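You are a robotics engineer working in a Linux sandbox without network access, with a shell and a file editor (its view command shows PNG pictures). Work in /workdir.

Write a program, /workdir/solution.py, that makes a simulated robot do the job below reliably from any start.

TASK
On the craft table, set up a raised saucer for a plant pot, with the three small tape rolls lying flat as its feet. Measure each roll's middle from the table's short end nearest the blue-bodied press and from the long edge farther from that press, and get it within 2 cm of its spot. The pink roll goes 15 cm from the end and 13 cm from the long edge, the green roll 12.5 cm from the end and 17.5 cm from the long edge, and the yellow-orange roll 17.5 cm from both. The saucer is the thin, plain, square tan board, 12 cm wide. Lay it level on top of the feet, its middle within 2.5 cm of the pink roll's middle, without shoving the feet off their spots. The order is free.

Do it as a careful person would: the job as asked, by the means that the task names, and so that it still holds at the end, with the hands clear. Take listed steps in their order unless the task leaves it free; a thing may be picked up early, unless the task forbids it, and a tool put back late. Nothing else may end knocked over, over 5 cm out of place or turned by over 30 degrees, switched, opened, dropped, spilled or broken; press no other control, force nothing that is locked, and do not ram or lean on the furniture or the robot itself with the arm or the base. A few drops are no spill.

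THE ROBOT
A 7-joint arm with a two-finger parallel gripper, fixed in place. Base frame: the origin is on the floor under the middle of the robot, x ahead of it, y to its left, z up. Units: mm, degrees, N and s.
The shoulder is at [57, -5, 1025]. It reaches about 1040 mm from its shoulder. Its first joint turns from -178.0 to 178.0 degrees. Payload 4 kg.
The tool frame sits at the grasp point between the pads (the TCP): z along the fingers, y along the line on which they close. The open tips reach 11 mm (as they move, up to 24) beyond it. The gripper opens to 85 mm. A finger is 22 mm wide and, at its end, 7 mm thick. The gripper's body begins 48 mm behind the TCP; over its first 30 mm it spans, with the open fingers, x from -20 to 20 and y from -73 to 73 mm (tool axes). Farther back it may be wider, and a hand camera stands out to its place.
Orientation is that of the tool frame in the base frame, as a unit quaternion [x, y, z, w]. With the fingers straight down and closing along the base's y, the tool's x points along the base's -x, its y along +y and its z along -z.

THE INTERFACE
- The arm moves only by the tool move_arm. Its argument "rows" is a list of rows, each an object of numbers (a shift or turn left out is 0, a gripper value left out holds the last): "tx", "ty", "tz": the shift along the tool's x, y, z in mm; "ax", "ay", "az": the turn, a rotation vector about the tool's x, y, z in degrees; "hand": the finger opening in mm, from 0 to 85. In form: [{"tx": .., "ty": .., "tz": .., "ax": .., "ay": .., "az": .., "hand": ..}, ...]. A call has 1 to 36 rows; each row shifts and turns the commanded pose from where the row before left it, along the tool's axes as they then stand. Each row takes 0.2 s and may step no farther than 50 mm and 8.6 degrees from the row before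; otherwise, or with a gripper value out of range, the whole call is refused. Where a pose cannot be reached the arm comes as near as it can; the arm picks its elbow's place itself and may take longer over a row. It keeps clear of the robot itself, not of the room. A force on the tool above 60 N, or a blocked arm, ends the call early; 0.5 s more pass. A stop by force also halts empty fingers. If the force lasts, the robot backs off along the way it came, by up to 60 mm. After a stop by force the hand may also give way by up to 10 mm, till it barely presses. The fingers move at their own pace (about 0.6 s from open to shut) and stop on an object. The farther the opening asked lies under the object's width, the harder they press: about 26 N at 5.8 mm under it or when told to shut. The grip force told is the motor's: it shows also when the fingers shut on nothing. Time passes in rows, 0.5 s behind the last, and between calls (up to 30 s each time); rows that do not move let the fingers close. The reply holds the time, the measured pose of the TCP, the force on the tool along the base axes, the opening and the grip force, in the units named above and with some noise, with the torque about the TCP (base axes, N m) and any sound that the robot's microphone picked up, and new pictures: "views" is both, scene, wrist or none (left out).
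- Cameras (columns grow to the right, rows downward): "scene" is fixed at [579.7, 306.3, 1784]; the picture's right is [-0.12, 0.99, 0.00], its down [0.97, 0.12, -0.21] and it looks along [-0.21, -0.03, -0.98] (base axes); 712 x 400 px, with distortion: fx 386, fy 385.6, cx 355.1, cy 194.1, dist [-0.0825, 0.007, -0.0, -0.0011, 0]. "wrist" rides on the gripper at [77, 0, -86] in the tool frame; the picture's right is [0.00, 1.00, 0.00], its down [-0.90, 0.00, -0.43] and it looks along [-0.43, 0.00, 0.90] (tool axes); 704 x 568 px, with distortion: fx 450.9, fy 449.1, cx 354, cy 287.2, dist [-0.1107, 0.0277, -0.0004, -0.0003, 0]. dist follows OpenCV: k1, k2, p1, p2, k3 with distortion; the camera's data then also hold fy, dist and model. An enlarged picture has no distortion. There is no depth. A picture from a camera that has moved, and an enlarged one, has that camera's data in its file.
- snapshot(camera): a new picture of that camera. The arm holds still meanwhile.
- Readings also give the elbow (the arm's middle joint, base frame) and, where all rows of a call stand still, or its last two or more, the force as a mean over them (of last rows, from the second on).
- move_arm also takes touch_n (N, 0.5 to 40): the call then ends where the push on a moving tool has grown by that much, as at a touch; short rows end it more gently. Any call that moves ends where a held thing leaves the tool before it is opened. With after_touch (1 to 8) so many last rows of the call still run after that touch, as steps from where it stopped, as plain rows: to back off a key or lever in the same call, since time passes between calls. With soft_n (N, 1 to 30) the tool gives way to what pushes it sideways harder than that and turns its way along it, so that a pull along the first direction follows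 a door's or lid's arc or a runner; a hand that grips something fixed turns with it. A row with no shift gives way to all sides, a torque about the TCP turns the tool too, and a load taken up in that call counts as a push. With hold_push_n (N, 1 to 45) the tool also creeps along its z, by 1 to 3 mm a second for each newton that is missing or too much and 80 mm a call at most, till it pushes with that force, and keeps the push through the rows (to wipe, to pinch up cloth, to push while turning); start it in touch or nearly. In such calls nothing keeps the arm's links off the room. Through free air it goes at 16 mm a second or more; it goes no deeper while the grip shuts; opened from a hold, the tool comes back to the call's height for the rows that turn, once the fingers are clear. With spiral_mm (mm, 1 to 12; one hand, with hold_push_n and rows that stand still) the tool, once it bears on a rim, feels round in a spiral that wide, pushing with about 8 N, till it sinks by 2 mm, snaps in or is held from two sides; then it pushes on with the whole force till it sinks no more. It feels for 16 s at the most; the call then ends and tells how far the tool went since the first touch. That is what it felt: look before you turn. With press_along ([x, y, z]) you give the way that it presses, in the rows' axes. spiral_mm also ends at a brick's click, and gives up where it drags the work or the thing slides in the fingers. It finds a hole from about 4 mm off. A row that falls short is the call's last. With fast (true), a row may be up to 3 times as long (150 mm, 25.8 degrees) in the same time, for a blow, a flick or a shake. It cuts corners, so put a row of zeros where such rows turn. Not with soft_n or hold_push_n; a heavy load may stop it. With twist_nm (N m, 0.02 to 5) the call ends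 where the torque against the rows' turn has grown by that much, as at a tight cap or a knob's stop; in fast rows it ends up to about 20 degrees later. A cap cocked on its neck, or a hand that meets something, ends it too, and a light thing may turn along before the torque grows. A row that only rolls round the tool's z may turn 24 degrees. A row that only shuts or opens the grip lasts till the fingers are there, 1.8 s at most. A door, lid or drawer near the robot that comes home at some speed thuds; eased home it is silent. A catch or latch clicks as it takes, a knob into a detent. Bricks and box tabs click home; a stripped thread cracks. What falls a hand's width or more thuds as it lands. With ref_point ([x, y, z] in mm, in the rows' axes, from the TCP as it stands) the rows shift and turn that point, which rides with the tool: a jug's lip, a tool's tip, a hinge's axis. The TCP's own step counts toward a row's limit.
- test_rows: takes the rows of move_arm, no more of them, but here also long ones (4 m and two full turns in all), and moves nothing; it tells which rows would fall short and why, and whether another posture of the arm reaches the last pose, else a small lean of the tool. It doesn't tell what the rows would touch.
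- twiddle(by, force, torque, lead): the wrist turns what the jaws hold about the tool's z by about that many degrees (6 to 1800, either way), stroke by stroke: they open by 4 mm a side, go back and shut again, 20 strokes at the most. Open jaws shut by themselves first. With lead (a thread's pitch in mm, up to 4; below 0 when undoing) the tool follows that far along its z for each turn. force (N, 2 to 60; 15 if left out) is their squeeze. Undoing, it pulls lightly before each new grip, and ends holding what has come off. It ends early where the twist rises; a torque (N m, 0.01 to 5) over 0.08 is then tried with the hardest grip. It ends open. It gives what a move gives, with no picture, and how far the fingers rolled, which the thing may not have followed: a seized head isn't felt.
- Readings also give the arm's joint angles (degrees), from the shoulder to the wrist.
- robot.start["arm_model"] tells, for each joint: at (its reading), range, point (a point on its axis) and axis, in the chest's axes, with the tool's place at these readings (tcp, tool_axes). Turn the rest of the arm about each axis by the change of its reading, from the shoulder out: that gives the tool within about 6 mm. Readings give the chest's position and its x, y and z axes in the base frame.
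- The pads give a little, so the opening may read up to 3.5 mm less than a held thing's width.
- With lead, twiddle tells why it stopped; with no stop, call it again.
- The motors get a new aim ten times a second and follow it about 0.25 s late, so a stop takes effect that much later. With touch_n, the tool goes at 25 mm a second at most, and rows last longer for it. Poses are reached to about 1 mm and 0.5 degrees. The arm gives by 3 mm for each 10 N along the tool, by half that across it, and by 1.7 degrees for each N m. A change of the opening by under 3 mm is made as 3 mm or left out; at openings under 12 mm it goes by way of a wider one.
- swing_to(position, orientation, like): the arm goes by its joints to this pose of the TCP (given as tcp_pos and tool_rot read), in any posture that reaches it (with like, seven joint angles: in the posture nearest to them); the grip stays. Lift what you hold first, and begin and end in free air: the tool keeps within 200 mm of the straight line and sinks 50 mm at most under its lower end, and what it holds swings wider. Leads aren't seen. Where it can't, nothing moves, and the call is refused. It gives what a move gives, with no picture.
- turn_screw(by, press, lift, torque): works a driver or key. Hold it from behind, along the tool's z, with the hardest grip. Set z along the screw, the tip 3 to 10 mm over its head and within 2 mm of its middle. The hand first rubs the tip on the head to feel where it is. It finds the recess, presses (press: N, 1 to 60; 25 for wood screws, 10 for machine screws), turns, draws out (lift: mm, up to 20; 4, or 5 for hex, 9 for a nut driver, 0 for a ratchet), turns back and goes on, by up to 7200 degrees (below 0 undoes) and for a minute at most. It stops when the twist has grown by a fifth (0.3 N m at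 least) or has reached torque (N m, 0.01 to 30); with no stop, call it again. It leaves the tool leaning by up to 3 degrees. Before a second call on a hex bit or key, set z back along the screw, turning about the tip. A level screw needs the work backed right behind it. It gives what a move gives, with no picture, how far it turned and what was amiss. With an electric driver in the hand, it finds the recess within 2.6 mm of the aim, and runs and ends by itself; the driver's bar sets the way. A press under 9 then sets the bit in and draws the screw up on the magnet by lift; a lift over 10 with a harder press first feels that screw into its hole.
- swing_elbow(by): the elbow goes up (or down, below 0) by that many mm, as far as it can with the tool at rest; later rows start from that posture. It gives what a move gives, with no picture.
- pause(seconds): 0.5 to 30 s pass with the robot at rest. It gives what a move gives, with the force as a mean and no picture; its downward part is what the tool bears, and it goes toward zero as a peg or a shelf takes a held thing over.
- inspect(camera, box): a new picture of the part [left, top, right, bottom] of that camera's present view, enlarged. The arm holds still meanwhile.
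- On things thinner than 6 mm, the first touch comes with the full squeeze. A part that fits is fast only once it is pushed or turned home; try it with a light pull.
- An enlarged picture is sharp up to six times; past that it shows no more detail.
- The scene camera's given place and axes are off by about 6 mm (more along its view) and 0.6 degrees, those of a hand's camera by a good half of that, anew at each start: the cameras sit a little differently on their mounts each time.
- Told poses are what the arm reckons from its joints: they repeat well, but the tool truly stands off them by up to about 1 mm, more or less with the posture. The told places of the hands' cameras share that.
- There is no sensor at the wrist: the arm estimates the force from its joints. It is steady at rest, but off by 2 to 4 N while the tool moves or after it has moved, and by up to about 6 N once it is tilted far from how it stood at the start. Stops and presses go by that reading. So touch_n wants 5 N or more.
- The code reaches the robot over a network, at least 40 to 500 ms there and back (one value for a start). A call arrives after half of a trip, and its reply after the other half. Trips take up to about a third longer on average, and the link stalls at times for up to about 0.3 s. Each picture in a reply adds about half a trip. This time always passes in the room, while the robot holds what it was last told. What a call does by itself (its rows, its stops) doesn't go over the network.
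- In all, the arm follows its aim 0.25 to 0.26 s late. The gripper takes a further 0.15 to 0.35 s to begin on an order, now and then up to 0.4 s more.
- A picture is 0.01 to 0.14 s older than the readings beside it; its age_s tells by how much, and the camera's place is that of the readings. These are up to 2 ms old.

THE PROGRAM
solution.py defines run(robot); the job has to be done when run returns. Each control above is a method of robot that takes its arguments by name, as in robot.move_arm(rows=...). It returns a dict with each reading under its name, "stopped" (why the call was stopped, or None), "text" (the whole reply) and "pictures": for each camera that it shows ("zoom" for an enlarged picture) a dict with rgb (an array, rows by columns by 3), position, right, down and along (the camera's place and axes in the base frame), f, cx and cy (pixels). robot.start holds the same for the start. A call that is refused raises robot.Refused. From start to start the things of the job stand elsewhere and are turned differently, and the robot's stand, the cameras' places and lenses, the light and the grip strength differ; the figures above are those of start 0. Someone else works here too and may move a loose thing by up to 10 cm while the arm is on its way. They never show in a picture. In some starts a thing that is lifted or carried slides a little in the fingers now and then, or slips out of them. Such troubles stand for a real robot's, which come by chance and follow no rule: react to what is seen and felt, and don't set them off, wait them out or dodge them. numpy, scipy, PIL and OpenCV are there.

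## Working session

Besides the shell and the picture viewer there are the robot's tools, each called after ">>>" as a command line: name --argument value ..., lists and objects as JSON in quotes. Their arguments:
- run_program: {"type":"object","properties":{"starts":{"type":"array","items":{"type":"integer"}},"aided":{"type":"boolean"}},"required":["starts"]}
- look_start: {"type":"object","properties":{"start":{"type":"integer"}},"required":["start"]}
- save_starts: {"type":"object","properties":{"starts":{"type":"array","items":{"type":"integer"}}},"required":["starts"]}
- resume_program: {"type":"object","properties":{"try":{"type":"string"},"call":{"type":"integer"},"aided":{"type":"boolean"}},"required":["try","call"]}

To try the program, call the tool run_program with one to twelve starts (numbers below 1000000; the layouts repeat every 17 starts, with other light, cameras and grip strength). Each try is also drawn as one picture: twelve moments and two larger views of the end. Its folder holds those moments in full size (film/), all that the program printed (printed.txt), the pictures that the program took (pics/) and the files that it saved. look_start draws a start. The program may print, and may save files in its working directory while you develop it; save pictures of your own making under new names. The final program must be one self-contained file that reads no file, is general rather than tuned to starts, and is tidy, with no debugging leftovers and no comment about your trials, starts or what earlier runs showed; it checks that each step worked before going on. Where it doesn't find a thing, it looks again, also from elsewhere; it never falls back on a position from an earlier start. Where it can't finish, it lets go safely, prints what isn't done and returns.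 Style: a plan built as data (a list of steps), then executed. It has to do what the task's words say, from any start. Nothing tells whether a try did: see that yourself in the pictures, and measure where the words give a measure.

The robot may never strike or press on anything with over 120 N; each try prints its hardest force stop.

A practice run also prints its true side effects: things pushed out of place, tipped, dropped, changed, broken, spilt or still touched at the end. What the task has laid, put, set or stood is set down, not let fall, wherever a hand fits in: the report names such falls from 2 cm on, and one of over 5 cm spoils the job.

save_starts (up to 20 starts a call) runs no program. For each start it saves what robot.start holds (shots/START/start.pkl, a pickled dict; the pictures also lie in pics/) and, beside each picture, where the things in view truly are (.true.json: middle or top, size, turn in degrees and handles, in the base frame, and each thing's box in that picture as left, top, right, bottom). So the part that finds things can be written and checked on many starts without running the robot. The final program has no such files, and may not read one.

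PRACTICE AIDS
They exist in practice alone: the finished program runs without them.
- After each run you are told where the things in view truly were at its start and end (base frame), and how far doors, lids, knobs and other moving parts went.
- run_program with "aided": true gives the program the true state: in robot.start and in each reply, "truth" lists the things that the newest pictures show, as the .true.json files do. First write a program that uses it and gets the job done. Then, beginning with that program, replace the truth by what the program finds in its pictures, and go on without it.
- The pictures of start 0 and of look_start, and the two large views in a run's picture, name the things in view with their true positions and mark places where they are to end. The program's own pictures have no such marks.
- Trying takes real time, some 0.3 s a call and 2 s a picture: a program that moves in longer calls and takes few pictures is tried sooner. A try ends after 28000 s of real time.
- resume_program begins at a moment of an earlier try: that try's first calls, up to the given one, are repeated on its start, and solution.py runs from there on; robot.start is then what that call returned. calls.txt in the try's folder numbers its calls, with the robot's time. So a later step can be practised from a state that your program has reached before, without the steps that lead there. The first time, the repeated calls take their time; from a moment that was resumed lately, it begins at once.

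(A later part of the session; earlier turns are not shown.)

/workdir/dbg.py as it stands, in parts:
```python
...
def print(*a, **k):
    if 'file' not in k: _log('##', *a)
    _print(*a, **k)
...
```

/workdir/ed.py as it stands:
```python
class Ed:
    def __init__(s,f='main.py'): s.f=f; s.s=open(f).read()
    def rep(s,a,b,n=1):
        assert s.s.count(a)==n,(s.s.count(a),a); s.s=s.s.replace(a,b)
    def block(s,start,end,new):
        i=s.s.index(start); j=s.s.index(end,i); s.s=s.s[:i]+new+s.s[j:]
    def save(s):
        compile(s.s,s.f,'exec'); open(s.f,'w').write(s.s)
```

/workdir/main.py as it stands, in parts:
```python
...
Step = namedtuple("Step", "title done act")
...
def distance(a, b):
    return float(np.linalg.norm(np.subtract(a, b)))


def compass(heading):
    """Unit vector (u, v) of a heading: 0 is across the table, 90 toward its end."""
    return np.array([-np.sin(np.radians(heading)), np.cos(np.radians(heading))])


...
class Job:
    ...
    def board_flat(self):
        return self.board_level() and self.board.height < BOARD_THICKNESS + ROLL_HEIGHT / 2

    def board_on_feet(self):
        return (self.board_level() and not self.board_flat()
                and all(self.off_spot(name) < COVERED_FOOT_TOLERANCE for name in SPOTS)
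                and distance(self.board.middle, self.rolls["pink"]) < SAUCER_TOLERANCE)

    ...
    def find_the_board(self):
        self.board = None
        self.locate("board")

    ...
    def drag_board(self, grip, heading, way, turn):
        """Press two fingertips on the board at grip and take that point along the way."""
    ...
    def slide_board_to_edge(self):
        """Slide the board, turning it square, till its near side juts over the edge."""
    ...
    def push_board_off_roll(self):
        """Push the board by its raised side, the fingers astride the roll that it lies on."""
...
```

```bash
cd /workdir && for s in 111 140; do echo == $s; grep -n -B22 -A12 "missed the board" runs/014_start$s/log.txt | cut -c1-210; done; echo; sed -n '/INJECTED/,$p' runs/014_start141/log.txt | cut -c1-200 | head -90
```

```text
== 111
147-## slide the board over the edge
148-  mv t 244.4 [409.3  99.5 198.1] w 85.3 F [-0.5 -0.4 -0.7] [34, 27, -6, 90, 4, 50, -2] n=7 err=1.8  
149-  look [416.5 159.3] 300.0 {'board': [416.4, 159.6]} (np.float64(1.6), np.float64(-36.8), array([ 0. , -0.1]))
150-  mv t 247.2 [431.  177.1  92. ] w 60.3 F [-1.8  0.6 -0.6] [38, 52, 3, 61, -3, 67, -30] n=5 err=1.4  
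151-  mv t 249.1 [429.8 177.6  41.9] w 60.3 F [-0.2  0.6  1. ] [38, 55, 3, 64, -3, 60, -30] n=3 err=0.5  
152-  mv t 252.1 [429.8 177.9  22.1] w 60.3 F [-0.4  0.8  3.1] [38, 57, 3, 65, -3, 58, -30] n=13 err=10.0 ['touch_n'] stopped in row 12: the force on the tool changed by as much as was ask
153-  mv t 259.8 [707.   50.1  22.2] w 58.0 F [-2.8  4.1  9.9] [4, 56, -8, 68, 8, 57, 28] n=34 err=1.1 ['hold_push_n'] 
154-  mv t 260.6 [707.7  48.3  29.9] w 57.3 F [-1.6  0.3 -1. ] [4, 55, -8, 68, 8, 57, 29] n=2 err=7.5  stopped in row 2: the held thing left the tool; the commanded pose is 
155-  mv t 262.1 [707.   48.6 110.2] w 60.1 F [-0.4  1.1 -1.4] [4, 49, -9, 64, 7, 67, 29] n=4 err=0.8  
156-  mv t 263.7 [663.9 -12.3 198.4] w 85.3 F [ 0.  -0.6 -0.6] [6, 26, -2, 90, 1, 52, 0] n=5 err=0.9  
157-  look [693.9  31.4] 300.0 {'board': [704.1, 25.0]} (np.float64(1.0), np.float64(-0.6), array([ 0.4, -0.1]))
158-## lay the board on the feet
159-  mv t 267.3 [172.9  94.3 190.9] w 85.3 F [ 0.3 -0.4  0.4] [50, 29, -19, 90, 14, 46, -11] n=13 err=2.6  
160-  look [150. 160.] 300.0 {'green': [125.0, 176.0], 'yellow': [174.0, 175.0], 'pink': [152.0, 130.0]} 
161-  mv t 271.7 [671.3 -17.7 196.3] w 85.3 F [-0.6  0.5 -0.8] [5, 27, -2, 90, 1, 52, 0] n=13 err=2.6  
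162-  look [704.1  25. ] 300.0 {'board': [704.2, 25.4]} (np.float64(1.5), np.float64(-0.6), array([0.5, 0.1]))
163-  swing t 278.6 [703.  -81.8 122.5] w 85.3 F [-0.4 -0.3 -1. ] [-36, 53, 0, 122, -98, 75, -94]  
164-  mv t 280.3 [703.1 -81.9 122.4] w 30.0 F [-0.3 -0.3 -1. ] [-36, 53, 0, 122, -98, 75, -94] n=2 err=0.1  
165-  mv t 282.5 [703.2 -82.3   1.3] w 30.0 F [-0.7 -3.2  1.4] [-41, 84, -4, 107, -96, 87, -79] n=6 err=0.8  
166-  mv t 284.1 [703.6 -36.6   1.5] w 30.0 F [-0.2 -3.   1.1] [-37, 84, -7, 106, -101, 84, -80] n=5 err=0.6  
167-  mv t 285.5 [703.7 -36.6   2.3] w 0.0 F [-0.1 -3.2  0.6] [-36, 84, -7, 105, -101, 85, -80] n=2 err=0.8  
168-  mv t 286.9 [703.7 -36.6   2.3] w 30.0 F [-0.1 -3.2  0.6] [-36, 84, -7, 105, -101, 85, -80] n=2 err=0.0  
169:##   setback: the fingers missed the board
170-  mv t 288.8 [703.2 -72.    2.1] w 30.0 F [ 1.3 -1.7  2.1] [-40, 84, -4, 107, -97, 87, -79] n=6 err=0.5  
171-  mv t 290.8 [703.6 -70.7 160.6] w 30.0 F [ 0.  -2.  -0.4] [-40, 60, -6, 120, -98, 85, -89] n=7 err=1.5  
172-## find the board
173-  swing t 296.6 [672.5 -17.5 199. ] w 30.0 F [-0.9  1.5 -1.2] [3, 27, -5, 89, 3, 52, -1]  
174-  mv t 298.0 [672.1 -17.8 198.7] w 85.3 F [-0.5  1.2 -1.4] [3, 27, -5, 89, 3, 52, -1] n=1 err=0.2  
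175-  look [704.2  25.4] 300.0 {'board': [757.4, 74.6]} (np.float64(1.4), np.float64(4.0), array([0. , 0.1]))
176-  mv t 299.4 [707.9  11.4 189.3] w 85.3 F [-0.6  1.8 -0.6] [3, 29, -4, 90, 3, 42, -2] n=2 err=0.3  
177-  look [757.4  74.6] 300.0 {'board': [757.3, 74.9]} (np.float64(1.6), np.float64(4.0), array([-0.1,  0. ]))
178-## slide the board over the edge
179-  mv t 300.6 [707.8  11.2 189.1] w 85.3 F [0.3 1.4 0.3] [3, 28, -4, 91, 3, 41, -2] n=1 err=0.3  
180-  look [757.3  74.9] 300.0 {'board': [757.1, 74.8]} (np.float64(1.6), np.float64(4.1), array([-0.1,  0.2]))
181-  mv t 303.1 [755.5  97.8  93. ] w 60.3 F [-2.7  0.5 -0.2] [3, 62, -14, 40, 12, 79, 41] n=7 err=1.4  
== 140
67-## slide the board over the edge
68-  mv t 106.5 [663.6 143.3 191.8] w 85.2 F [-1.1 -0.3 -0.7] [20, 28, 14, 91, -11, 42, 9] n=13 err=2.1  
69-  look [707.5 209. ] 300.0 {'board': [707.4, 208.9]} (np.float64(1.2), np.float64(3.2), array([-0.2,  0.2]))
70-  mv t 108.4 [705.9 231.4  92.6] w 60.5 F [-0.8  0.2 -0.9] [14, 61, 6, 41, -5, 78, 35] n=5 err=0.8  
71-  mv t 110.3 [706.4 230.6  42. ] w 60.5 F [-0.8  0.9 -0.3] [14, 64, 6, 45, -5, 72, 35] n=3 err=0.3  
72-  mv t 113.4 [707.1 230.5  21.8] w 60.5 F [-0.1 -1.4  0.3] [14, 65, 7, 46, -7, 70, 36] n=13 err=9.7 ['touch_n'] stopped in row 12: the force on the tool changed by as much as was ask
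73-  mv t 118.8 [706.7  51.9  22.5] w 57.2 F [1.1 1.3 8.4] [5, 47, 6, 87, -6, 46, 45] n=21 err=3.2 ['hold_push_n'] 
74-  mv t 119.7 [705.1  50.2  28.9] w 60.0 F [-1.  -2.1 -3.2] [5, 46, 6, 87, -6, 46, 44] n=2 err=8.9  stopped in row 2: the held thing left the tool; the commanded pose is 
75-  mv t 121.2 [705.4  49.8 110.3] w 60.0 F [-0.4  0.1 -2.4] [6, 40, 6, 83, -4, 57, 44] n=4 err=0.6  
76-  mv t 123.0 [690.3   9.5 204.5] w 85.2 F [-0.7  0.7 -2.2] [11, 26, 17, 89, -9, 62, 8] n=6 err=0.2  
77-  look [706.9  27. ] 300.0 {'board': [704.7, 31.3]} (np.float64(1.5), np.float64(0.4), array([0.8, 0.2]))
78-## lay the board on the feet
79-  mv t 126.9 [161.5 127.4 203.1] w 85.2 F [ 0.5 -0.6 -2.5] [60, 26, -8, 89, 4, 59, -3] n=14 err=2.4  
80-  look [150. 160.] 300.0 {'green': [126.0, 176.0], 'yellow': [176.0, 177.0], 'pink': [152.0, 130.0]} 
81-  mv t 130.7 [689.   13.5 203.9] w 85.2 F [ 0.7 -0.3 -1.4] [11, 26, 17, 89, -9, 62, 9] n=14 err=1.3  
82-  look [704.7  31.3] 300.0 {'board': [704.8, 31.5]} (np.float64(1.9), np.float64(0.4), array([0.8, 0.1]))
83-  swing t 137.1 [705.4 -75.5 122.3] w 85.2 F [ 1.6  0.  -0.2] [-51, 54, -1, 121, -82, 75, -96]  
84-  mv t 138.8 [705.5 -75.9 122.6] w 30.5 F [ 1.  -0.8  0.4] [-51, 54, -1, 121, -82, 75, -96] n=2 err=0.5  
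85-  mv t 140.9 [705.1 -75.6   1.2] w 30.5 F [ 1.8 -0.5  2.5] [-56, 84, -4, 105, -80, 84, -82] n=6 err=1.0  
86-  mv t 142.5 [705.2 -31.3   1.9] w 30.5 F [ 1.2 -0.5  0.6] [-52, 84, -7, 106, -85, 82, -81] n=5 err=0.4  
87-  mv t 143.8 [705.2 -31.3   2.7] w 0.0 F [ 1.5 -0.1  0.3] [-52, 84, -7, 106, -85, 82, -81] n=2 err=0.8  
88-  mv t 145.4 [705.2 -31.3   2.7] w 30.0 F [ 1.6 -0.1  0.4] [-52, 84, -7, 106, -85, 82, -81] n=2 err=0.0  
89:##   setback: the fingers missed the board
90-  mv t 147.2 [705.8 -66.4   2.8] w 30.0 F [2.4 0.4 0. ] [-55, 83, -5, 105, -81, 84, -82] n=6 err=0.3  
91-  mv t 149.3 [705.1 -66.4 160.1] w 30.0 F [ 3.  -0.3 -1.3] [-56, 60, -6, 119, -82, 84, -92] n=7 err=0.7  
92-## find the board
93-  swing t 154.7 [687.3  13.2 205. ] w 30.0 F [-0.9 -0.8 -3.1] [0, 26, 0, 88, 0, 62, 1]  
94-  mv t 155.9 [688.5  13.3 203.6] w 85.2 F [ 0.8  0.2 -1.8] [0, 26, 0, 88, 0, 62, 1] n=1 err=0.9  
95-  look [704.8  31.5] 300.0 {} 
96-  mv t 157.7 [667.2  -7.4 348.4] w 85.2 F [-0.1 -0.6 -1.2] [0, 12, 0, 83, 0, 73, 1] n=4 err=0.7  
97-  look [704.8  31.5] 450.0 {'board': [772.2, 86.9]} (np.float64(-1.4), np.float64(0.9), array([0., 0.]))
98-  mv t 159.6 [731.1  45.4 197.5] w 85.2 F [-1.  -1.8  0.2] [0, 27, 0, 89, 0, 50, 1] n=5 err=0.5  
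99-  look [772.2  86.9] 300.0 {'board': [771.5, 86.4]} (np.float64(0.6), np.float64(0.9), array([ 0.1, -0. ]))
100-## slide the board over the edge
101-  mv t 160.7 [730.5  43.7 197.1] w 85.2 F [ 0.3 -1.4 -0.7] [-1, 27, 0, 90, -1, 50, 2] n=1 err=1.0  

## INJECTED drop at 32
  mv t 174.2 [247.7  84.4  65.1] w 20.1 F [-0.8  2.1  0.3] [13, 71, -30, 131, -124, 57, -58] n=2 err=0.1  
##   setback: injected
  mv t 176.1 [275.6  63.2  65.3] w 20.1 F [-0.9  1.4  1.8] [8, 71, -28, 134, -119, 57, -58] n=6 err=0.2  
  mv t 177.6 [275.3  63.2 160.2] w 20.1 F [-0.5  1.3 -0.9] [4, 54, -36, 138, -120, 51, -71] n=4 err=0.3  
## find the board
  swing t 184.5 [215.1  84.3 200.4] w 20.1 F [-1.5 -1.  -1.5] [68, 27, -4, 89, 2, 54, -1]  
  mv t 186.0 [214.9  84.4 200.5] w 84.8 F [-1.  -1.8  0.5] [68, 27, -4, 89, 2, 54, -1] n=1 err=0.3  
  look [194.1 125.5] 300.0 {'green': [126.1, 174.5], 'yellow': [175.1, 174.5], 'board': [213.3, 114.7]} (np.float64(11.7), np.float64(-40.3), array([-7. ,  6.1]))
## clear the spots
  mv t 187.3 [229.8  79.  203.1] w 84.8 F [-0.9  0.4 -1.8] [67, 26, -4, 88, 2, 58, -1] n=1 err=1.0  
  look [213.3 114.7] 300.0 {'green': [127.3, 172.7], 'yellow': [175.3, 174.7], 'board': [213.2, 114.9]} (np.float64(11.5), np.float64(-40.3), array([-6.9,  6.1]))
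  mv t 188.9 [247.4  86.2  92. ] w 60.1 F [-1.6  0.4  0.1] [62, 39, -8, 89, 6, 53, 22] n=3 err=0.5  
  mv t 190.0 [246.7  85.6  51.3] w 60.1 F [-0.2  0.7  0.6] [63, 43, -7, 91, 6, 47, 20] n=2 err=1.2  
  mv t 193.6 [247.5  86.3  26.2] w 60.1 F [-0.6 -1.3  3.3] [63, 45, -7, 92, 7, 43, 20] n=17 err=14.1 ['touch_n'] stopped in row 14: the force on the tool changed by as much as was ask
  mv t 199.0 [452.7 133.3  25.1] w 61.1 F [-2.4  1.1  7.4] [38, 46, -10, 90, 10, 44, 42] n=24 err=3.1 ['hold_push_n'] 
  mv t 200.1 [454.4 131.5  34.1] w 60.1 F [-0.8  0.4 -0.2] [38, 45, -9, 90, 10, 46, 42] n=2 err=6.5  
  mv t 201.6 [455.  131.3 111.8] w 60.1 F [-2.   0.3 -1.5] [37, 38, -11, 86, 8, 56, 43] n=4 err=1.9  
  mv t 203.4 [421.8 123.4 202. ] w 84.8 F [-0.5 -0.2  0.2] [46, 26, -1, 88, 0, 58, 0] n=6 err=0.8  
  look [420. 160.] 300.0 {'board': [417.4, 161.3]} (np.float64(10.8), np.float64(-39.4), array([-6.6,  5.6]))
  mv t 206.0 [181.8 100.  195.1] w 84.8 F [ 0.3 -0.3 -0.5] [66, 28, -10, 90, 7, 48, -4] n=7 err=2.4  
  look [150. 160.] 300.0 {'green': [126.0, 175.0], 'yellow': [181.0, 183.0]} 
## clear the spots
  mv t 208.5 [420.6 124.6 201.9] w 84.8 F [-1.3  0.9 -1.2] [47, 27, -1, 88, 0, 58, 0] n=6 err=1.3  
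  look [417.4 161.3] 300.0 {'board': [417.2, 161.3]} (np.float64(10.7), np.float64(-39.4), array([-6.6,  5.5]))
  mv t 211.1 [312.1 230.3 110.8] w 84.8 F [-0.4  0.1 -1.3] [52, 53, -13, 56, 11, 72, 39] n=7 err=1.1  
  mv t 212.6 [312.6 230.7  37.4] w 84.8 F [ 0.1 -0.2 -1.5] [52, 58, -12, 60, 12, 63, 38] n=4 err=0.5  
  mv t 214.2 [312.8 229.8  16.9] w 84.8 F [-0.5 -0.8 -1.4] [52, 59, -12, 61, 12, 60, 38] n=5 err=0.6 ['touch_n'] 
  mv t 221.1 [442.8 144.3  17. ] w 84.8 F [-0.9 -1.3 -0.8] [38, 48, -12, 88, 13, 45, 47] n=31 err=0.8 ['touch_n'] 
  mv t 222.6 [442.1 144.3 110.2] w 84.8 F [-0.1 -1.1 -0.9] [37, 40, -14, 83, 11, 58, 48] n=4 err=0.7  
  mv t 224.8 [491.1  94.  205.1] w 84.8 F [-1.8 -0.1 -0.7] [39, 26, 0, 88, 0, 64, 1] n=8 err=0.8  
  look [492.3 111.6] 300.0 {'pink': [354.3, 176.6], 'board': [438.1, 154.4]} (np.float64(1.6), np.float64(-33.6), array([ 0.4, -0.2]))
  mv t 226.3 [439.2 119.3 202.1] w 84.8 F [-0.2 -1.  -1.3] [44, 27, -2, 88, 1, 59, 0] n=2 err=1.2  
  look [438.1 154.4] 300.0 {'pink': [355.1, 177.4], 'board': [438.8, 154.5]} (np.float64(1.8), np.float64(-33.7), array([-0.3,  0.1]))
  mv t 228.9 [181.8 104.  195.9] w 84.8 F [ 0.3 -1.5 -1.2] [66, 28, -10, 89, 6, 48, -4] n=7 err=1.7  
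  look [150. 160.] 300.0 {'green': [126.0, 175.0], 'yellow': [181.0, 184.0], 'pink': [359.0, 178.0]} 
## set the yellow foot
  mv t 230.1 [210.3 121.7 194.6] w 84.8 F [-0.5 -2.5 -0.9] [63, 28, -9, 90, 6, 46, -4] n=1 err=0.5  
  look [181. 184.] 300.0 {'green': [126.0, 175.0], 'yellow': [181.0, 183.0], 'pink': [356.0, 178.0]} 
  mv t 232.7 [180.5 183.6  81.3] w 60.1 F [ 0.4 -0.5 -1.9] [62, 55, -18, 60, 16, 67, 38] n=7 err=0.9  
  mv t 233.8 [181.2 182.5  44.7] w 59.7 F [ 1.  -0.9 -0.7] [62, 57, -18, 62, 17, 63, 38] n=2 err=1.4  
  mv t 235.6 [182.4 183.3  24.9] w 59.7 F [ 0.6 -0.5  0.2] [62, 59, -17, 62, 17, 61, 38] n=4 err=0.5 ['touch_n'] 
  mv t 237.0 [182.  183.3  26.3] w 41.9 F [-0.4 -0.7 -1.6] [62, 59, -17, 62, 17, 62, 38] n=2 err=1.5  
  mv t 238.0 [182.3 183.6  46.2] w 41.9 F [ 0.5 -0.4 -1.2] [61, 57, -18, 62, 16, 63, 38] n=1 err=0.7  
  mv t 239.0 [175.4 174.9  45.6] w 41.9 F [ 0.8  0.3 -0.6] [63, 57, -18, 62, 17, 63, 36] n=1 err=0.6  
  mv t 241.0 [174.7 175.3  26.2] w 41.9 F [-1.  -0.6  1. ] [63, 58, -17, 63, 17, 61, 36] n=6 err=1.3 ['touch_n'] 
  mv t 242.4 [174.7 175.3  25.4] w 52.8 F [-1.2 -0.6 -1. ] [63, 58, -17, 63, 17, 61, 36] n=2 err=0.8  
  mv t 243.9 [175.2 174.6 109.8] w 52.8 F [-1.3 -0.4 -1.4] [62, 53, -19, 59, 16, 71, 37] n=4 err=0.9  
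  mv t 246.0 [203.8 115.6 194.7] w 85.1 F [ 0.4  0.1 -1.2] [63, 28, -10, 90, 7, 47, -4] n=7 err=0.4  
  look [174.7 175.3] 300.0 {'green': [125.7, 174.3], 'yellow': [173.7, 175.3], 'pink': [356.7, 177.3]} 
## set the pink foot
  mv t 248.0 [365.3 131.4 200.7] w 85.1 F [-0.8 -1.8 -1. ] [49, 27, -6, 89, 3, 54, -2] n=5 err=1.0  
  look [356.7 177.3] 300.0 {'yellow': [172.7, 175.3], 'pink': [354.7, 177.3], 'board': [439.2, 154.5]} (np.float64(1.7), np.float64(-33.6), array([-0. ,  0.3]))
  mv t 250.5 [353.9 177.5  80.9] w 60.4 F [-1.6 -0.2 -0.6] [46, 48, -16, 74, 14, 60, 38] n=7 err=0.8  
  mv t 251.5 [355.  176.9  45. ] w 60.4 F [-1.1 -0.4 -1.9] [46, 50, -14, 77, 13, 54, 38] n=2 err=1.1  
  mv t 253.5 [355.5 176.7  25.7] w 60.4 F [ 0.6 -1.2 -1.5] [46, 52, -13, 78, 13, 52, 38] n=5 err=0.9 ['touch_n'] 
  mv t 254.9 [355.5 176.8  26.1] w 41.2 F [ 0.7 -1.2 -1.1] [46, 52, -13, 78, 13, 52, 38] n=2 err=0.4  
  mv t 255.8 [356.5 175.7  44.7] w 41.2 F [ 0.3 -0.4 -0.8] [46, 50, -14, 78, 13, 54, 38] n=1 err=1.6  
  mv t 258.3 [181.2  90.   46.5] w 41.2 F [-0.6 -1.  -0.4] [70, 46, -6, 84, 6, 50, -5] n=9 err=1.3  
  mv t 260.1 [148.8 129.9  45.1] w 41.2 F [ 0.8 -1.  -1.7] [75, 52, 1, 71, -1, 57, -28] n=6 err=1.5  
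  mv t 262.0 [150.2 129.7  25.8] w 41.2 F [-2.3  0.3  1.2] [75, 53, 1, 72, -1, 55, -29] n=6 err=0.9 ['touch_n'] 
  mv t 263.5 [150.  129.5  24.8] w 52.1 F [-0.2 -0.2 -1.1] [75, 53, 1, 72, -1, 54, -29] n=2 err=1.0  
  mv t 264.9 [150.2 129.6 110.7] w 52.1 F [-0.7 -0.2 -0.6] [75, 47, 1, 68, -1, 65, -29] n=4 err=0.7  
  mv t 266.6 [179.1  82.1 197.6] w 84.8 F [-0.6  0.3 -1.5] [69, 27, -8, 89, 5, 51, -3] n=5 err=1.1  
  look [150.2 129.7] 300.0 {'green': [126.2, 175.7], 'yellow': [174.2, 175.7], 'pink': [150.2, 130.7]} 
## slide the board over the edge
  mv t 269.3 [439.9 119.4 202.9] w 85.1 F [-0.1 -0.3 -1.2] [47, 26, 3, 88, -2, 59, 2] n=7 err=0.6  
  look [439.2 154.5] 300.0 {'board': [438.8, 154.5]} (np.float64(1.7), np.float64(-33.7), array([-0.2, -0.2]))
  mv t 271.3 [451.5 173.5  91.8] w 60.1 F [0.8 0.4 0.4] [50, 44, 10, 78, -8, 59, -25] n=5 err=0.9  
  mv t 272.6 [451.1 171.8  42.5] w 60.1 F [-0.9 -0.6 -2. ] [49, 48, 10, 80, -9, 52, -24] n=3 err=1.0  
  mv t 275.6 [450.7 173.2  22.2] w 60.1 F [-0.8 -1.4 -0.3] [49, 50, 9, 81, -9, 50, -24] n=13 err=10.1 ['touch_n'] stopped in row 12: the force on the tool changed by as much as was ask
  mv t 286.2 [804.2  49.5  21.7] w 61.1 F [-0.9  2.   6.8] [3, 51, -4, 79, 3, 50, 39] n=42 err=1.4 ['hold_push_n'] 
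  mv t 287.2 [804.3  47.3  30. ] w 59.7 F [-0.8 -2.2 -1.4] [3, 50, -4, 80, 4, 50, 39] n=2 err=7.0  
  mv t 288.7 [804.6  47.8 111.2] w 59.7 F [-0.4 -0.4 -0.7] [3, 44, -4, 75, 3, 61, 39] n=4 err=1.3  
  mv t 290.6 [770.4   4.2 202.9] w 85.1 F [-1.  -0.2 -1.2] [9, 27, 6, 88, -3, 59, 2] n=6 err=1.1  
  look [793.2  30.7] 300.0 {'board': [771.0, 26.8]} (np.float64(2.5), np.float64(-2.0), array([ 1.2, -0.2]))
## slide the board over the edge
  mv t 291.9 [753.2   3.5 204. ] w 85.1 F [-0.4 -1.5 -1.8] [10, 26, 5, 88, -3, 61, 2] n=1 err=0.4  
  look [771.   26.8] 300.0 {'board': [770.8, 26.6]} (np.float64(2.2), np.float64(-2.0), array([ 1.1, -0.5]))
  mv t 294.0 [771.7  48.6  91.6] w 60.4 F [-0.5  0.1 -1.4] [5, 43, -4, 81, 4, 57, 34] n=5 err=0.6  
  mv t 295.2 [771.5  48.4  41.6] w 60.4 F [-0.6 -0.2 -1.1] [5, 47, -4, 83, 4, 50, 34] n=3 err=0.6  
  mv t 298.1 [771.3  48.4  22.3] w 60.4 F [-1.7  0.5  1. ] [5, 49, -4, 84, 4, 48, 34] n=13 err=10.2 ['touch_n'] stopped in row 11: the force on the tool changed by as much as was ask
  mv t 300.6 [805.8  51.5  21.4] w 62.0 F [-1.9  0.5  8.8] [2, 51, -5, 79, 5, 50, 38] n=4 err=2.6 ['hold_push_n'] 
  mv t 301.5 [804.7  48.8  30.4] w 60.7 F [-2.5 -1.  -2. ] [2, 50, -5, 79, 5, 51, 39] n=2 err=6.6  stopped in row 2: the held thing left the tool; the commanded pose is 
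  mv t 303.0 [805.   48.4 110.1] w 60.7 F [-1.3  0.  -0.1] [2, 44, -6, 75, 4, 61, 39] n=4 err=0.5  
  mv t 304.9 [779.6  -1.  202.7] w 85.1 F [ 0.2 -1.2 -1.1] [6, 27, 4, 88, -3, 58, 2] n=6 err=0.9  
  look [804.6  27. ] 300.0 {'board': [804.7, 30.1]} (np.float64(2.3), np.float64(-0.1), array([ 1. , -0.7]))
## lay the board on the feet
  mv t 310.0 [183.2 101.9 194. ] w 85.1 F [-2.  -1.   0.5] [59, 29, -20, 90, 14, 48, -10] n=16 err=1.9  
  look [150. 160.] 300.0 {'green': [126.0, 175.0], 'yellow': [174.0, 176.0], 'pink': [150.0, 130.0]} 
```

```bash
cd /workdir && ls runs/014_start141/pics | grep png | tail -14 | tr '\n' ' '; grep -n "" runs/014_start141/calls.txt | sed -n '160,182p' | cut -c1-260; cat mont.py
```

```text
173_wrist.png 176_wrist.png 179_wrist.png 190_wrist.png 192_wrist.png 196_wrist.png 203_wrist.png 205_wrist.png 209_wrist.png 215_wrist.png 217_wrist.png 219_wrist.png 223_wrist.png 241_wrist.png 160:160 271.3 s move_arm
161:161 272.6 s move_arm
162:162 275.6 s move_arm
163:163 275.8 s snapshot
164:164 284.2 s move_arm
165:165 286.2 s move_arm
166:166 287.2 s move_arm
167:167 288.7 s move_arm
168:168 290.6 s move_arm
169:169 290.7 s snapshot
170:170 291.9 s move_arm
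171:171 292.0 s snapshot
172:172 294.0 s move_arm
173:173 295.2 s move_arm
174:174 298.1 s move_arm
175:175 298.3 s snapshot
176:176 300.6 s move_arm
177:177 301.5 s move_arm
178:178 303.0 s move_arm
179:179 304.9 s move_arm
180:180 305.1 s snapshot
181:181 310.0 s move_arm
182:182 310.1 s snapshot
import sys
from PIL import Image
fs=sys.argv[1:]
n=len(fs);c=2 if n<=4 else 3
s=1 if n<=4 else 0.7
ims=[Image.open(f).convert('RGB') for f in fs]
w,h=int(max(i.width for i in ims)*s),int(max(i.height for i in ims)*s)
W=Image.new('RGB',(c*w,h*((n+c-1)//c)))
for i,m in enumerate(ims): W.paste(m.resize((int(m.width*s),int(m.height*s))),((i%c)*w,(i//c)*h))
W.save('/tmp/a.png')
```

```bash
cd /workdir && p=runs/014_start141/pics; python3 mont.py $p/192_wrist.png $p/196_wrist.png $p/203_wrist.png $p/205_wrist.png $p/209_wrist.png $p/215_wrist.png
```

```text
(no output)
```

View /tmp/a.png

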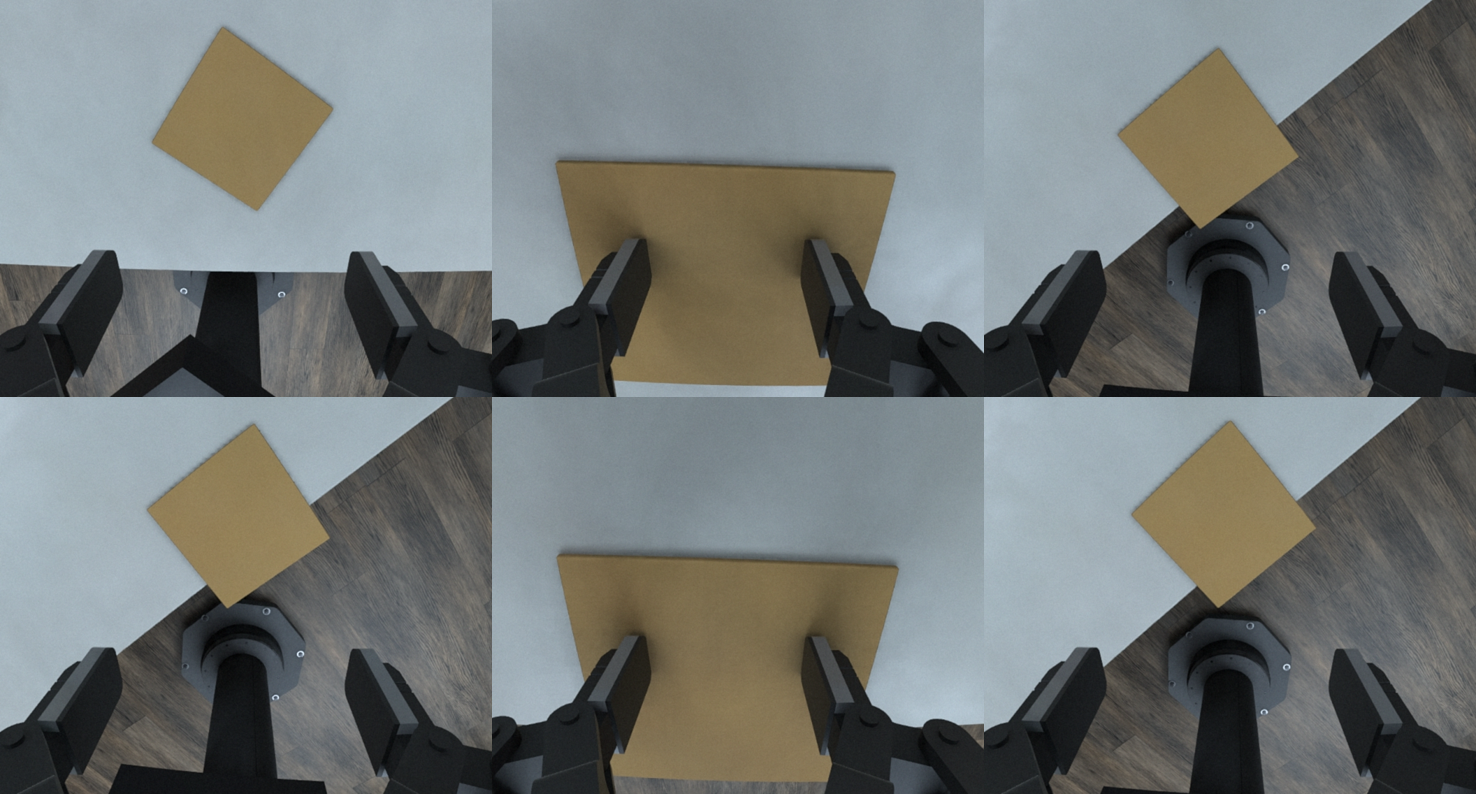

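```bash
cd /workdir && cat > e22.py <<'E'
from ed import Ed
e=Ed()
e.rep('''    def board_at_edge(self):
''','''    def board_near_edge(self):
        if not self.board_flat():
            return self.board_on_feet()
        return distance(self.board.middle, self.pinch_place) < 90 and abs(self.board.turn) < 15

    def board_at_edge(self):
''')
e.block('    def slide_board_to_edge(','    def push_board_off_roll(','''    def slide_board(self):
        """Slide the board, turning it square, near to the edge; if it is there, over the edge."""
        self.find_the_board()
        if self.board_at_edge() or not self.board_flat():
            return
        inward, turn = 22.0, -self.board.turn
        grip = self.board.middle + inward * compass(self.board.turn)
        way = [self.pinch_place + [0, inward + (0 if self.board_near_edge() else 55)]]
        if distance(grip, way[0]) < 2 * abs(turn):
            way.insert(0, way[0] + [0, 50])     # it turns readily only while it slides
        self.drag_board(grip, -turn, way, turn)

''')
e.rep('''        Step("slide the board over the edge", job.board_at_edge, job.slide_board_to_edge),
''','''        Step("slide the board near the edge", job.board_near_edge, job.slide_board),
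        Step("slide the board over the edge", job.board_at_edge, job.slide_board),
''')
e.save()
E
python3 e22.py && cat main.py dbg.py > solution.py && cat > res.py <<'E'
import sys,re,glob,numpy as np
for run in sorted(glob.glob('runs/%s_start*'%sys.argv[1])):
    t=open(run+'/printed.txt').read().splitlines()
    print(run,[l.strip()[:70] for l in t if 'setback' in l or 'Not done' in l or 'no view' in l or 'cannot' in l], t[-1][t[-1].find('feet'):][:170])
E
```

```text
(no output)
```

>>> run_program --starts '[200,201,202,203,204,205,206,207,208,209,210,211]'

```text
start 200: the program ran to its end; ended at 260 s after 138 calls; force stops 0; side effects: none; picture: runs/015_start200/film.png
truly, at the start (base frame, mm): roll of washi tape middle [658.0, 205.0, 767.0], turned -43.0 degrees; craft table top [940.0, 269.0, 760.0], turned -45.0 degrees; roll of washi tape middle [459.0, 389.0, 767.0], turned -45.0 degrees; roll of washi tape middle [408.0, 463.0, 767.0], turned 50.0 degrees; spine board middle [749.0, 112.0, 761.0], turned 36.0 degrees; invitation box middle [799.0, 333.0, 766.0], turned -46.0 degrees
truly, at the end (base frame, mm): craft table top [940.0, 269.0, 760.0], turned -45.0 degrees; roll of washi tape middle [269.0, 587.0, 767.0], turned 142.0 degrees; spine board middle [222.0, 585.0, 776.0], turned 98.0 degrees; pocket journal middle [473.0, 672.0, 767.0], turned -48.0 degrees; pocket journal middle [389.0, 771.0, 767.0], turned -41.0 degrees; pocket journal middle [573.0, 587.0, 767.0], turned -43.0 degrees
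truly, parts that move: wax melter tap lever turns from 0 (shut) to 22 (open) degrees: -0 at the start, -0 to -0 on the way, -0 at the end
measure the table
find the board
set the green foot
  setback: stopped in row 1: the held thing left the tool; the commanded pose is now the measured one
set the green foot
set the yellow foot
  setback: stopped in row 9: the held thing left the tool; the commanded pose is now the measured one
set the yellow foot
set the pink foot
slide the board near the edge
slide the board over the edge
lay the board on the feet
The saucer lies level on its three feet.
corner [ 21.7 588.4 760.1] feet {'green': [124.0, 176.0], 'yellow': [175.0, 176.0], 'pink': [149.0, 131.0]} board (array([143.3, 140.8]), np.float64(17.3), array([ 0.3, -0.2]))

start 201: the program ran to its end; ended at 227 s after 117 calls; force stops 0; side effects: none; picture: runs/015_start201/film.png
truly, at the start (base frame, mm): roll of washi tape middle [416.0, 340.0, 767.0], turned 44.0 degrees; craft table top [976.0, 304.0, 760.0], turned -45.0 degrees; roll of washi tape middle [561.0, 281.0, 767.0], turned -44.0 degrees; roll of washi tape middle [514.0, 562.0, 767.0], turned -45.0 degrees; spine board middle [807.0, 121.0, 761.0], turned -127.0 degrees; pulp coaster middle [686.0, 474.0, 761.0], turned -45.0 degrees
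truly, at the end (base frame, mm): craft table top [976.0, 304.0, 760.0], turned -45.0 degrees; roll of washi tape middle [271.0, 659.0, 767.0], turned -44.0 degrees; roll of washi tape middle [305.0, 623.0, 767.0], turned 19.0 degrees; spine board middle [260.0, 613.0, 776.0], turned -83.0 degrees; pocket journal middle [509.0, 707.0, 767.0], turned -48.0 degrees; pocket journal middle [424.0, 806.0, 767.0], turned -41.0 degrees; pocket journal middle [608.0, 622.0, 767.0], turned -43.0 degrees
truly, parts that move: foil press die slides from 0 (shut) to 34 (open) mm: -0 at the start, -0 to -0 on the way, -0 at the end; wax melter tap lever turns from 0 (shut) to 22 (open) degrees: -0 at the start, -0 to -0 on the way, -0 at the end
measure the table
find the board
set the green foot
set the yellow foot
set the pink foot
slide the board near the edge
slide the board over the edge
lay the board on the feet
The saucer lies level on its three feet.
corner [ 57.8 622.  759.8] feet {'green': [125.0, 177.0], 'yellow': [175.0, 176.0], 'pink': [151.0, 130.0]} board (array([150.2, 137.3]), np.float64(17.2), array([ 0.2, -0.1]))

start 202: the program ran to its end; ended at 180 s after 112 calls; force stops 0; side effects: none; picture: runs/015_start202/film.png
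truly, at the start (base frame, mm): roll of washi tape middle [429.0, 274.0, 767.0], turned -134.0 degrees; roll of washi tape middle [537.0, 414.0, 767.0], turned 137.0 degrees; roll of washi tape middle [491.0, 199.0, 767.0], turned 38.0 degrees; spine board middle [674.0, 21.0, 761.0], turned 13.0 degrees
truly, at the end (base frame, mm): roll of washi tape middle [305.0, 554.0, 767.0], turned 137.0 degrees; roll of washi tape middle [339.0, 518.0, 767.0], turned 94.0 degrees; spine board middle [296.0, 506.0, 776.0], turned 97.0 degrees; pocket journal middle [460.0, 700.0, 767.0], turned -41.0 degrees; pocket journal middle [544.0, 601.0, 767.0], turned -48.0 degrees; pocket journal middle [643.0, 516.0, 767.0], turned -43.0 degrees
measure the table
find the board
set the green foot
set the yellow foot
set the pink foot
slide the board near the edge
slide the board over the edge
lay the board on the feet
The saucer lies level on its three feet.
corner [ 91.4 516.6 759.8] feet {'green': [123.0, 177.0], 'yellow': [172.0, 176.0], 'pink': [149.0, 130.0]} board (array([151.2, 136.5]), np.float64(18.1), array([-0.1, -0. ]))

start 203: the program ran to its end; ended at 199 s after 119 calls; force stops 0; side effects: none; picture: runs/015_start203/film.png
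truly, at the start (base frame, mm): roll of washi tape middle [586.0, 222.0, 767.0], turned 43.0 degrees; craft table top [1011.0, 198.0, 760.0], turned -45.0 degrees; roll of washi tape middle [451.0, 386.0, 767.0], turned -128.0 degrees; roll of washi tape middle [305.0, 422.0, 767.0], turned -140.0 degrees; spine board middle [725.0, 31.0, 761.0], turned 50.0 degrees; pocket journal middle [459.0, 700.0, 767.0], turned -41.0 degrees; pocket journal middle [544.0, 601.0, 767.0], turned -48.0 degrees
truly, at the end (base frame, mm): craft table top [1011.0, 198.0, 760.0], turned -45.0 degrees; roll of washi tape middle [306.0, 552.0, 767.0], turned -130.0 degrees; roll of washi tape middle [340.0, 516.0, 767.0], turned -76.0 degrees; spine board middle [294.0, 505.0, 776.0], turned 97.0 degrees; pocket journal middle [459.0, 700.0, 767.0], turned -41.0 degrees; pocket journal middle [544.0, 601.0, 767.0], turned -48.0 degrees; pocket journal middle [643.0, 516.0, 767.0], turned -43.0 degrees
measure the table
find the board
set the green foot
  setback: the green roll is no longer under the hand
set the green foot
set the yellow foot
set the pink foot
slide the board near the edge
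slide the board over the edge
lay the board on the feet
The saucer lies level on its three feet.
corner [ 92.8 515.  759.8] feet {'green': [126.0, 177.0], 'yellow': [175.0, 175.0], 'pink': [150.0, 131.0]} board (array([150.5, 135.3]), np.float64(17.4), array([-0.2,  0.1]))

start 204: the program ran to its end; ended at 193 s after 113 calls; force stops 0; side effects: none; picture: runs/015_start204/film.png
truly, at the start (base frame, mm): roll of washi tape middle [407.0, 361.0, 767.0], turned 45.0 degrees; roll of washi tape middle [236.0, 450.0, 767.0], turned 40.0 degrees; roll of washi tape middle [564.0, 373.0, 767.0], turned -140.0 degrees; spine board middle [675.0, 95.0, 761.0], turned 174.0 degrees
truly, at the end (base frame, mm): roll of washi tape middle [235.0, 623.0, 767.0], turned 40.0 degrees; roll of washi tape middle [270.0, 586.0, 767.0], turned -84.0 degrees; spine board middle [224.0, 575.0, 776.0], turned -173.0 degrees; pocket journal middle [474.0, 672.0, 767.0], turned -48.0 degrees; pocket journal middle [389.0, 771.0, 767.0], turned -41.0 degrees; pocket journal middle [573.0, 587.0, 767.0], turned -43.0 degrees
measure the table
find the board
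set the green foot
set the yellow foot
set the pink foot
slide the board near the edge
slide the board over the edge
lay the board on the feet
The saucer lies level on its three feet.
corner [ 22.4 585.9 760.2] feet {'green': [125.0, 176.0], 'yellow': [176.0, 175.0], 'pink': [150.0, 131.0]} board (array([150.6, 134.6]), np.float64(17.3), array([-0.1, -0.1]))

start 205: the program ran to its end; ended at 190 s after 114 calls; force stops 0; side effects: none; picture: runs/015_start205/film.png
truly, at the start (base frame, mm): roll of washi tape middle [636.0, 328.0, 767.0], turned 41.0 degrees; craft table top [976.0, 234.0, 760.0], turned -45.0 degrees; roll of washi tape middle [389.0, 280.0, 767.0], turned 42.0 degrees; roll of washi tape middle [491.0, 476.0, 767.0], turned 135.0 degrees; spine board middle [672.0, 183.0, 761.0], turned -104.0 degrees; pulp coaster middle [686.0, 403.0, 761.0], turned -45.0 degrees; pocket journal middle [608.0, 552.0, 767.0], turned -43.0 degrees; pocket journal middle [509.0, 637.0, 767.0], turned -48.0 degrees; pulp coaster middle [778.0, 481.0, 761.0], turned -49.0 degrees; pocket journal middle [424.0, 736.0, 767.0], turned -41.0 degrees
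truly, at the end (base frame, mm): craft table top [976.0, 234.0, 760.0], turned -45.0 degrees; roll of washi tape middle [304.0, 553.0, 767.0], turned -178.0 degrees; spine board middle [258.0, 554.0, 776.0], turned -83.0 degrees; pocket journal middle [509.0, 637.0, 767.0], turned -48.0 degrees; pocket journal middle [424.0, 736.0, 767.0], turned -41.0 degrees; pocket journal middle [608.0, 552.0, 767.0], turned -43.0 degrees
truly, parts that move: foil press die slides from 0 (shut) to 34 (open) mm: -0 at the start, -0 to -0 on the way, -0 at the end; craft spray bottle trigger turns from 0 (shut) to 20 (open) degrees: -0 at the start, -0 to -0 on the way, -0 at the end; wax melter tap lever turns from 0 (shut) to 22 (open) degrees: -0 at the start, -0 to -0 on the way, -0 at the end
measure the table
find the board
set the green foot
set the yellow foot
set the pink foot
slide the board near the edge
slide the board over the edge
lay the board on the feet
The saucer lies level on its three feet.
corner [ 56.9 552.3 759.5] feet {'green': [124.0, 176.0], 'yellow': [174.0, 175.0], 'pink': [150.0, 131.0]} board (array([140.2, 143.8]), np.float64(17.2), array([ 0.3, -0.3]))

start 206: the program ran to its end; ended at 220 s after 127 calls; force stops 0; side effects: none; picture: runs/015_start206/film.png
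truly, at the start (base frame, mm): roll of washi tape middle [414.0, 504.0, 767.0], turned 128.0 degrees; craft table top [976.0, 304.0, 760.0], turned -45.0 degrees; roll of washi tape middle [537.0, 482.0, 767.0], turned -44.0 degrees; roll of washi tape middle [469.0, 289.0, 767.0], turned -45.0 degrees; spine board middle [748.0, 173.0, 761.0], turned 33.0 degrees
truly, at the end (base frame, mm): craft table top [976.0, 304.0, 760.0], turned -45.0 degrees; roll of washi tape middle [267.0, 660.0, 767.0], turned -45.0 degrees; roll of washi tape middle [305.0, 623.0, 767.0], turned 11.0 degrees; spine board middle [260.0, 613.0, 776.0], turned 97.0 degrees; pocket journal middle [509.0, 707.0, 767.0], turned -48.0 degrees; pocket journal middle [424.0, 806.0, 767.0], turned -41.0 degrees; pocket journal middle [608.0, 622.0, 767.0], turned -43.0 degrees
truly, parts that move: craft spray bottle trigger turns from 0 (shut) to 20 (open) degrees: -0 at the start, -0 to -0 on the way, -0 at the end; foil press die slides from 0 (shut) to 34 (open) mm: -0 at the start, -0 to -0 on the way, -0 at the end; wax melter tap lever turns from 0 (shut) to 22 (open) degrees: -0 at the start, -0 to -0 on the way, -0 at the end
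measure the table
find the board
set the green foot
  setback: the green roll is no longer under the hand
set the green foot
set the yellow foot
set the pink foot
slide the board near the edge
slide the board over the edge
lay the board on the feet
The saucer lies level on its three feet.
corner [ 56.7 623.7 759.8] feet {'green': [123.0, 176.0], 'yellow': [175.0, 177.0], 'pink': [150.0, 131.0]} board (array([150.5, 137.1]), np.float64(18.2), array([ 0.5, -0.1]))

start 207: the program ran to its end; ended at 204 s after 124 calls; force stops 0; side effects: none; picture: runs/015_start207/film.png
truly, at the start (base frame, mm): roll of washi tape middle [530.0, 248.0, 767.0], turned -45.0 degrees; craft table top [976.0, 234.0, 760.0], turned -45.0 degrees; roll of washi tape middle [645.0, 227.0, 767.0], turned 36.0 degrees; roll of washi tape middle [444.0, 406.0, 767.0], turned 49.0 degrees; spine board middle [689.0, 34.0, 761.0], turned 167.0 degrees; pocket journal middle [509.0, 637.0, 767.0], turned -48.0 degrees
truly, at the end (base frame, mm): craft table top [976.0, 234.0, 760.0], turned -45.0 degrees; roll of washi tape middle [304.0, 553.0, 767.0], turned 123.0 degrees; spine board middle [257.0, 549.0, 776.0], turned -174.0 degrees; pocket journal middle [509.0, 637.0, 767.0], turned -48.0 degrees; pocket journal middle [424.0, 736.0, 767.0], turned -41.0 degrees; pocket journal middle [608.0, 552.0, 767.0], turned -43.0 degrees
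measure the table
find the board
set the green foot
set the yellow foot
  setback: stopped in row 12: the held thing left the tool; the commanded pose is now the measured one
set the yellow foot
set the pink foot
slide the board near the edge
slide the board over the edge
lay the board on the feet
The saucer lies level on its three feet.
corner [ 56.3 550.5 760.7] feet {'green': [125.0, 177.0], 'yellow': [175.0, 176.0], 'pink': [151.0, 131.0]} board (array([143.5, 139.6]), np.float64(18.2), array([-0.1,  0.4]))

start 208: the program ran to its end; ended at 193 s after 112 calls; force stops 0; side effects: none; picture: runs/015_start208/film.png
truly, at the start (base frame, mm): roll of washi tape middle [424.0, 327.0, 767.0], turned 43.0 degrees; craft table top [976.0, 163.0, 760.0], turned -45.0 degrees; roll of washi tape middle [536.0, 298.0, 767.0], turned 40.0 degrees; roll of washi tape middle [417.0, 445.0, 767.0], turned -135.0 degrees; spine board middle [705.0, 128.0, 761.0], turned 48.0 degrees; pocket journal middle [509.0, 566.0, 767.0], turned -48.0 degrees; pocket journal middle [424.0, 665.0, 767.0], turned -41.0 degrees
truly, at the end (base frame, mm): craft table top [976.0, 163.0, 760.0], turned -45.0 degrees; roll of washi tape middle [306.0, 482.0, 767.0], turned -85.0 degrees; spine board middle [260.0, 475.0, 776.0], turned 97.0 degrees; pocket journal middle [424.0, 665.0, 767.0], turned -41.0 degrees; pocket journal middle [509.0, 566.0, 767.0], turned -48.0 degrees; pocket journal middle [608.0, 481.0, 767.0], turned -43.0 degrees
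measure the table
find the board
set the green foot
set the yellow foot
set the pink foot
slide the board near the edge
slide the board over the edge
lay the board on the feet
The saucer lies level on its three feet.
corner [ 58.4 480.2 760.3] feet {'green': [126.0, 177.0], 'yellow': [175.0, 177.0], 'pink': [151.0, 131.0]} board (array([148. , 139.5]), np.float64(17.7), array([-0.4,  0.2]))

start 209: the program ran to its end; ended at 192 s after 121 calls; force stops 0; side effects: none; picture: runs/015_start209/film.png
truly, at the start (base frame, mm): roll of washi tape middle [684.0, 228.0, 767.0], turned 137.0 degrees; craft table top [940.0, 269.0, 760.0], turned -45.0 degrees; roll of washi tape middle [416.0, 325.0, 767.0], turned -46.0 degrees; roll of washi tape middle [312.0, 484.0, 767.0], turned -138.0 degrees; spine board middle [719.0, 32.0, 761.0], turned 20.0 degrees
truly, at the end (base frame, mm): craft table top [940.0, 269.0, 760.0], turned -45.0 degrees; roll of washi tape middle [233.0, 624.0, 767.0], turned -46.0 degrees; roll of washi tape middle [269.0, 589.0, 767.0], turned -83.0 degrees; spine board middle [224.0, 578.0, 776.0], turned 97.0 degrees; pocket journal middle [473.0, 672.0, 767.0], turned -48.0 degrees; pocket journal middle [389.0, 771.0, 767.0], turned -41.0 degrees; pocket journal middle [573.0, 587.0, 767.0], turned -43.0 degrees
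truly, parts that move: wax melter tap lever turns from 0 (shut) to 22 (open) degrees: -0 at the start, -0 to -0 on the way, -0 at the end
measure the table
find the board
set the green foot
set the yellow foot
set the pink foot
  setback: the pink roll is no longer under the hand
set the pink foot
slide the board near the edge
slide the board over the edge
lay the board on the feet
The saucer lies level on its three feet.
corner [ 22.6 588.3 759.6] feet {'green': [124.0, 177.0], 'yellow': [174.0, 178.0], 'pink': [149.0, 132.0]} board (array([149.9, 137.1]), np.float64(18.9), array([0.1, 0.1]))

start 210: the program ran to its end; ended at 236 s after 121 calls; force stops 0; side effects: none; picture: runs/015_start210/film.png
truly, at the start (base frame, mm): roll of washi tape middle [493.0, 149.0, 767.0], turned 136.0 degrees; craft table top [940.0, 198.0, 760.0], turned -45.0 degrees; roll of washi tape middle [377.0, 192.0, 767.0], turned -134.0 degrees; roll of washi tape middle [395.0, 444.0, 767.0], turned -51.0 degrees; spine board middle [616.0, 134.0, 761.0], turned -49.0 degrees; pulp coaster middle [650.0, 368.0, 761.0], turned -45.0 degrees; pocket journal middle [573.0, 516.0, 767.0], turned -43.0 degrees; pocket journal middle [474.0, 601.0, 767.0], turned -48.0 degrees; pulp coaster middle [742.0, 446.0, 761.0], turned -49.0 degrees; invitation box middle [799.0, 262.0, 766.0], turned -46.0 degrees
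truly, at the end (base frame, mm): craft table top [940.0, 198.0, 760.0], turned -45.0 degrees; roll of washi tape middle [234.0, 553.0, 767.0], turned -135.0 degrees; roll of washi tape middle [269.0, 518.0, 767.0], turned -4.0 degrees; spine board middle [224.0, 510.0, 776.0], turned 6.0 degrees; pocket journal middle [389.0, 700.0, 767.0], turned -41.0 degrees; pocket journal middle [474.0, 601.0, 767.0], turned -48.0 degrees; pocket journal middle [573.0, 516.0, 767.0], turned -43.0 degrees
measure the table
find the board
set the green foot
  setback: the green roll is no longer under the hand
set the green foot
set the yellow foot
set the pink foot
slide the board near the edge
slide the board over the edge
lay the board on the feet
The saucer lies level on its three feet.
corner [ 22.  517.8 760. ] feet {'green': [124.0, 176.0], 'yellow': [174.0, 177.0], 'pink': [150.0, 131.0]} board (array([147.9, 138.7]), np.float64(17.8), array([-0.4,  0.1]))

start 211: the program ran to its end; ended at 188 s after 122 calls; force stops 0; side effects: none; picture: runs/015_start211/film.png
truly, at the start (base frame, mm): roll of washi tape middle [445.0, 508.0, 767.0], turned -43.0 degrees; craft table top [976.0, 304.0, 760.0], turned -45.0 degrees; roll of washi tape middle [601.0, 331.0, 767.0], turned -50.0 degrees; roll of washi tape middle [479.0, 347.0, 767.0], turned -130.0 degrees; spine board middle [707.0, 163.0, 761.0], turned 100.0 degrees
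truly, at the end (base frame, mm): craft table top [976.0, 304.0, 760.0], turned -45.0 degrees; roll of washi tape middle [305.0, 623.0, 767.0], turned -72.0 degrees; spine board middle [258.0, 620.0, 776.0], turned -173.0 degrees; pocket journal middle [509.0, 707.0, 767.0], turned -48.0 degrees; pocket journal middle [424.0, 806.0, 767.0], turned -41.0 degrees; pocket journal middle [608.0, 622.0, 767.0], turned -43.0 degrees
measure the table
find the board
set the green foot
set the yellow foot
  setback: the yellow roll is no longer under the hand
set the yellow foot
set the pink foot
slide the board near the edge
slide the board over the edge
lay the board on the feet
The saucer lies level on its three feet.
corner [ 58.4 623.5 760. ] feet {'green': [125.0, 176.0], 'yellow': [175.0, 176.0], 'pink': [150.0, 130.0]} board (array([143.3, 141. ]), np.float64(16.9), array([ 0.3, -0.3]))
```

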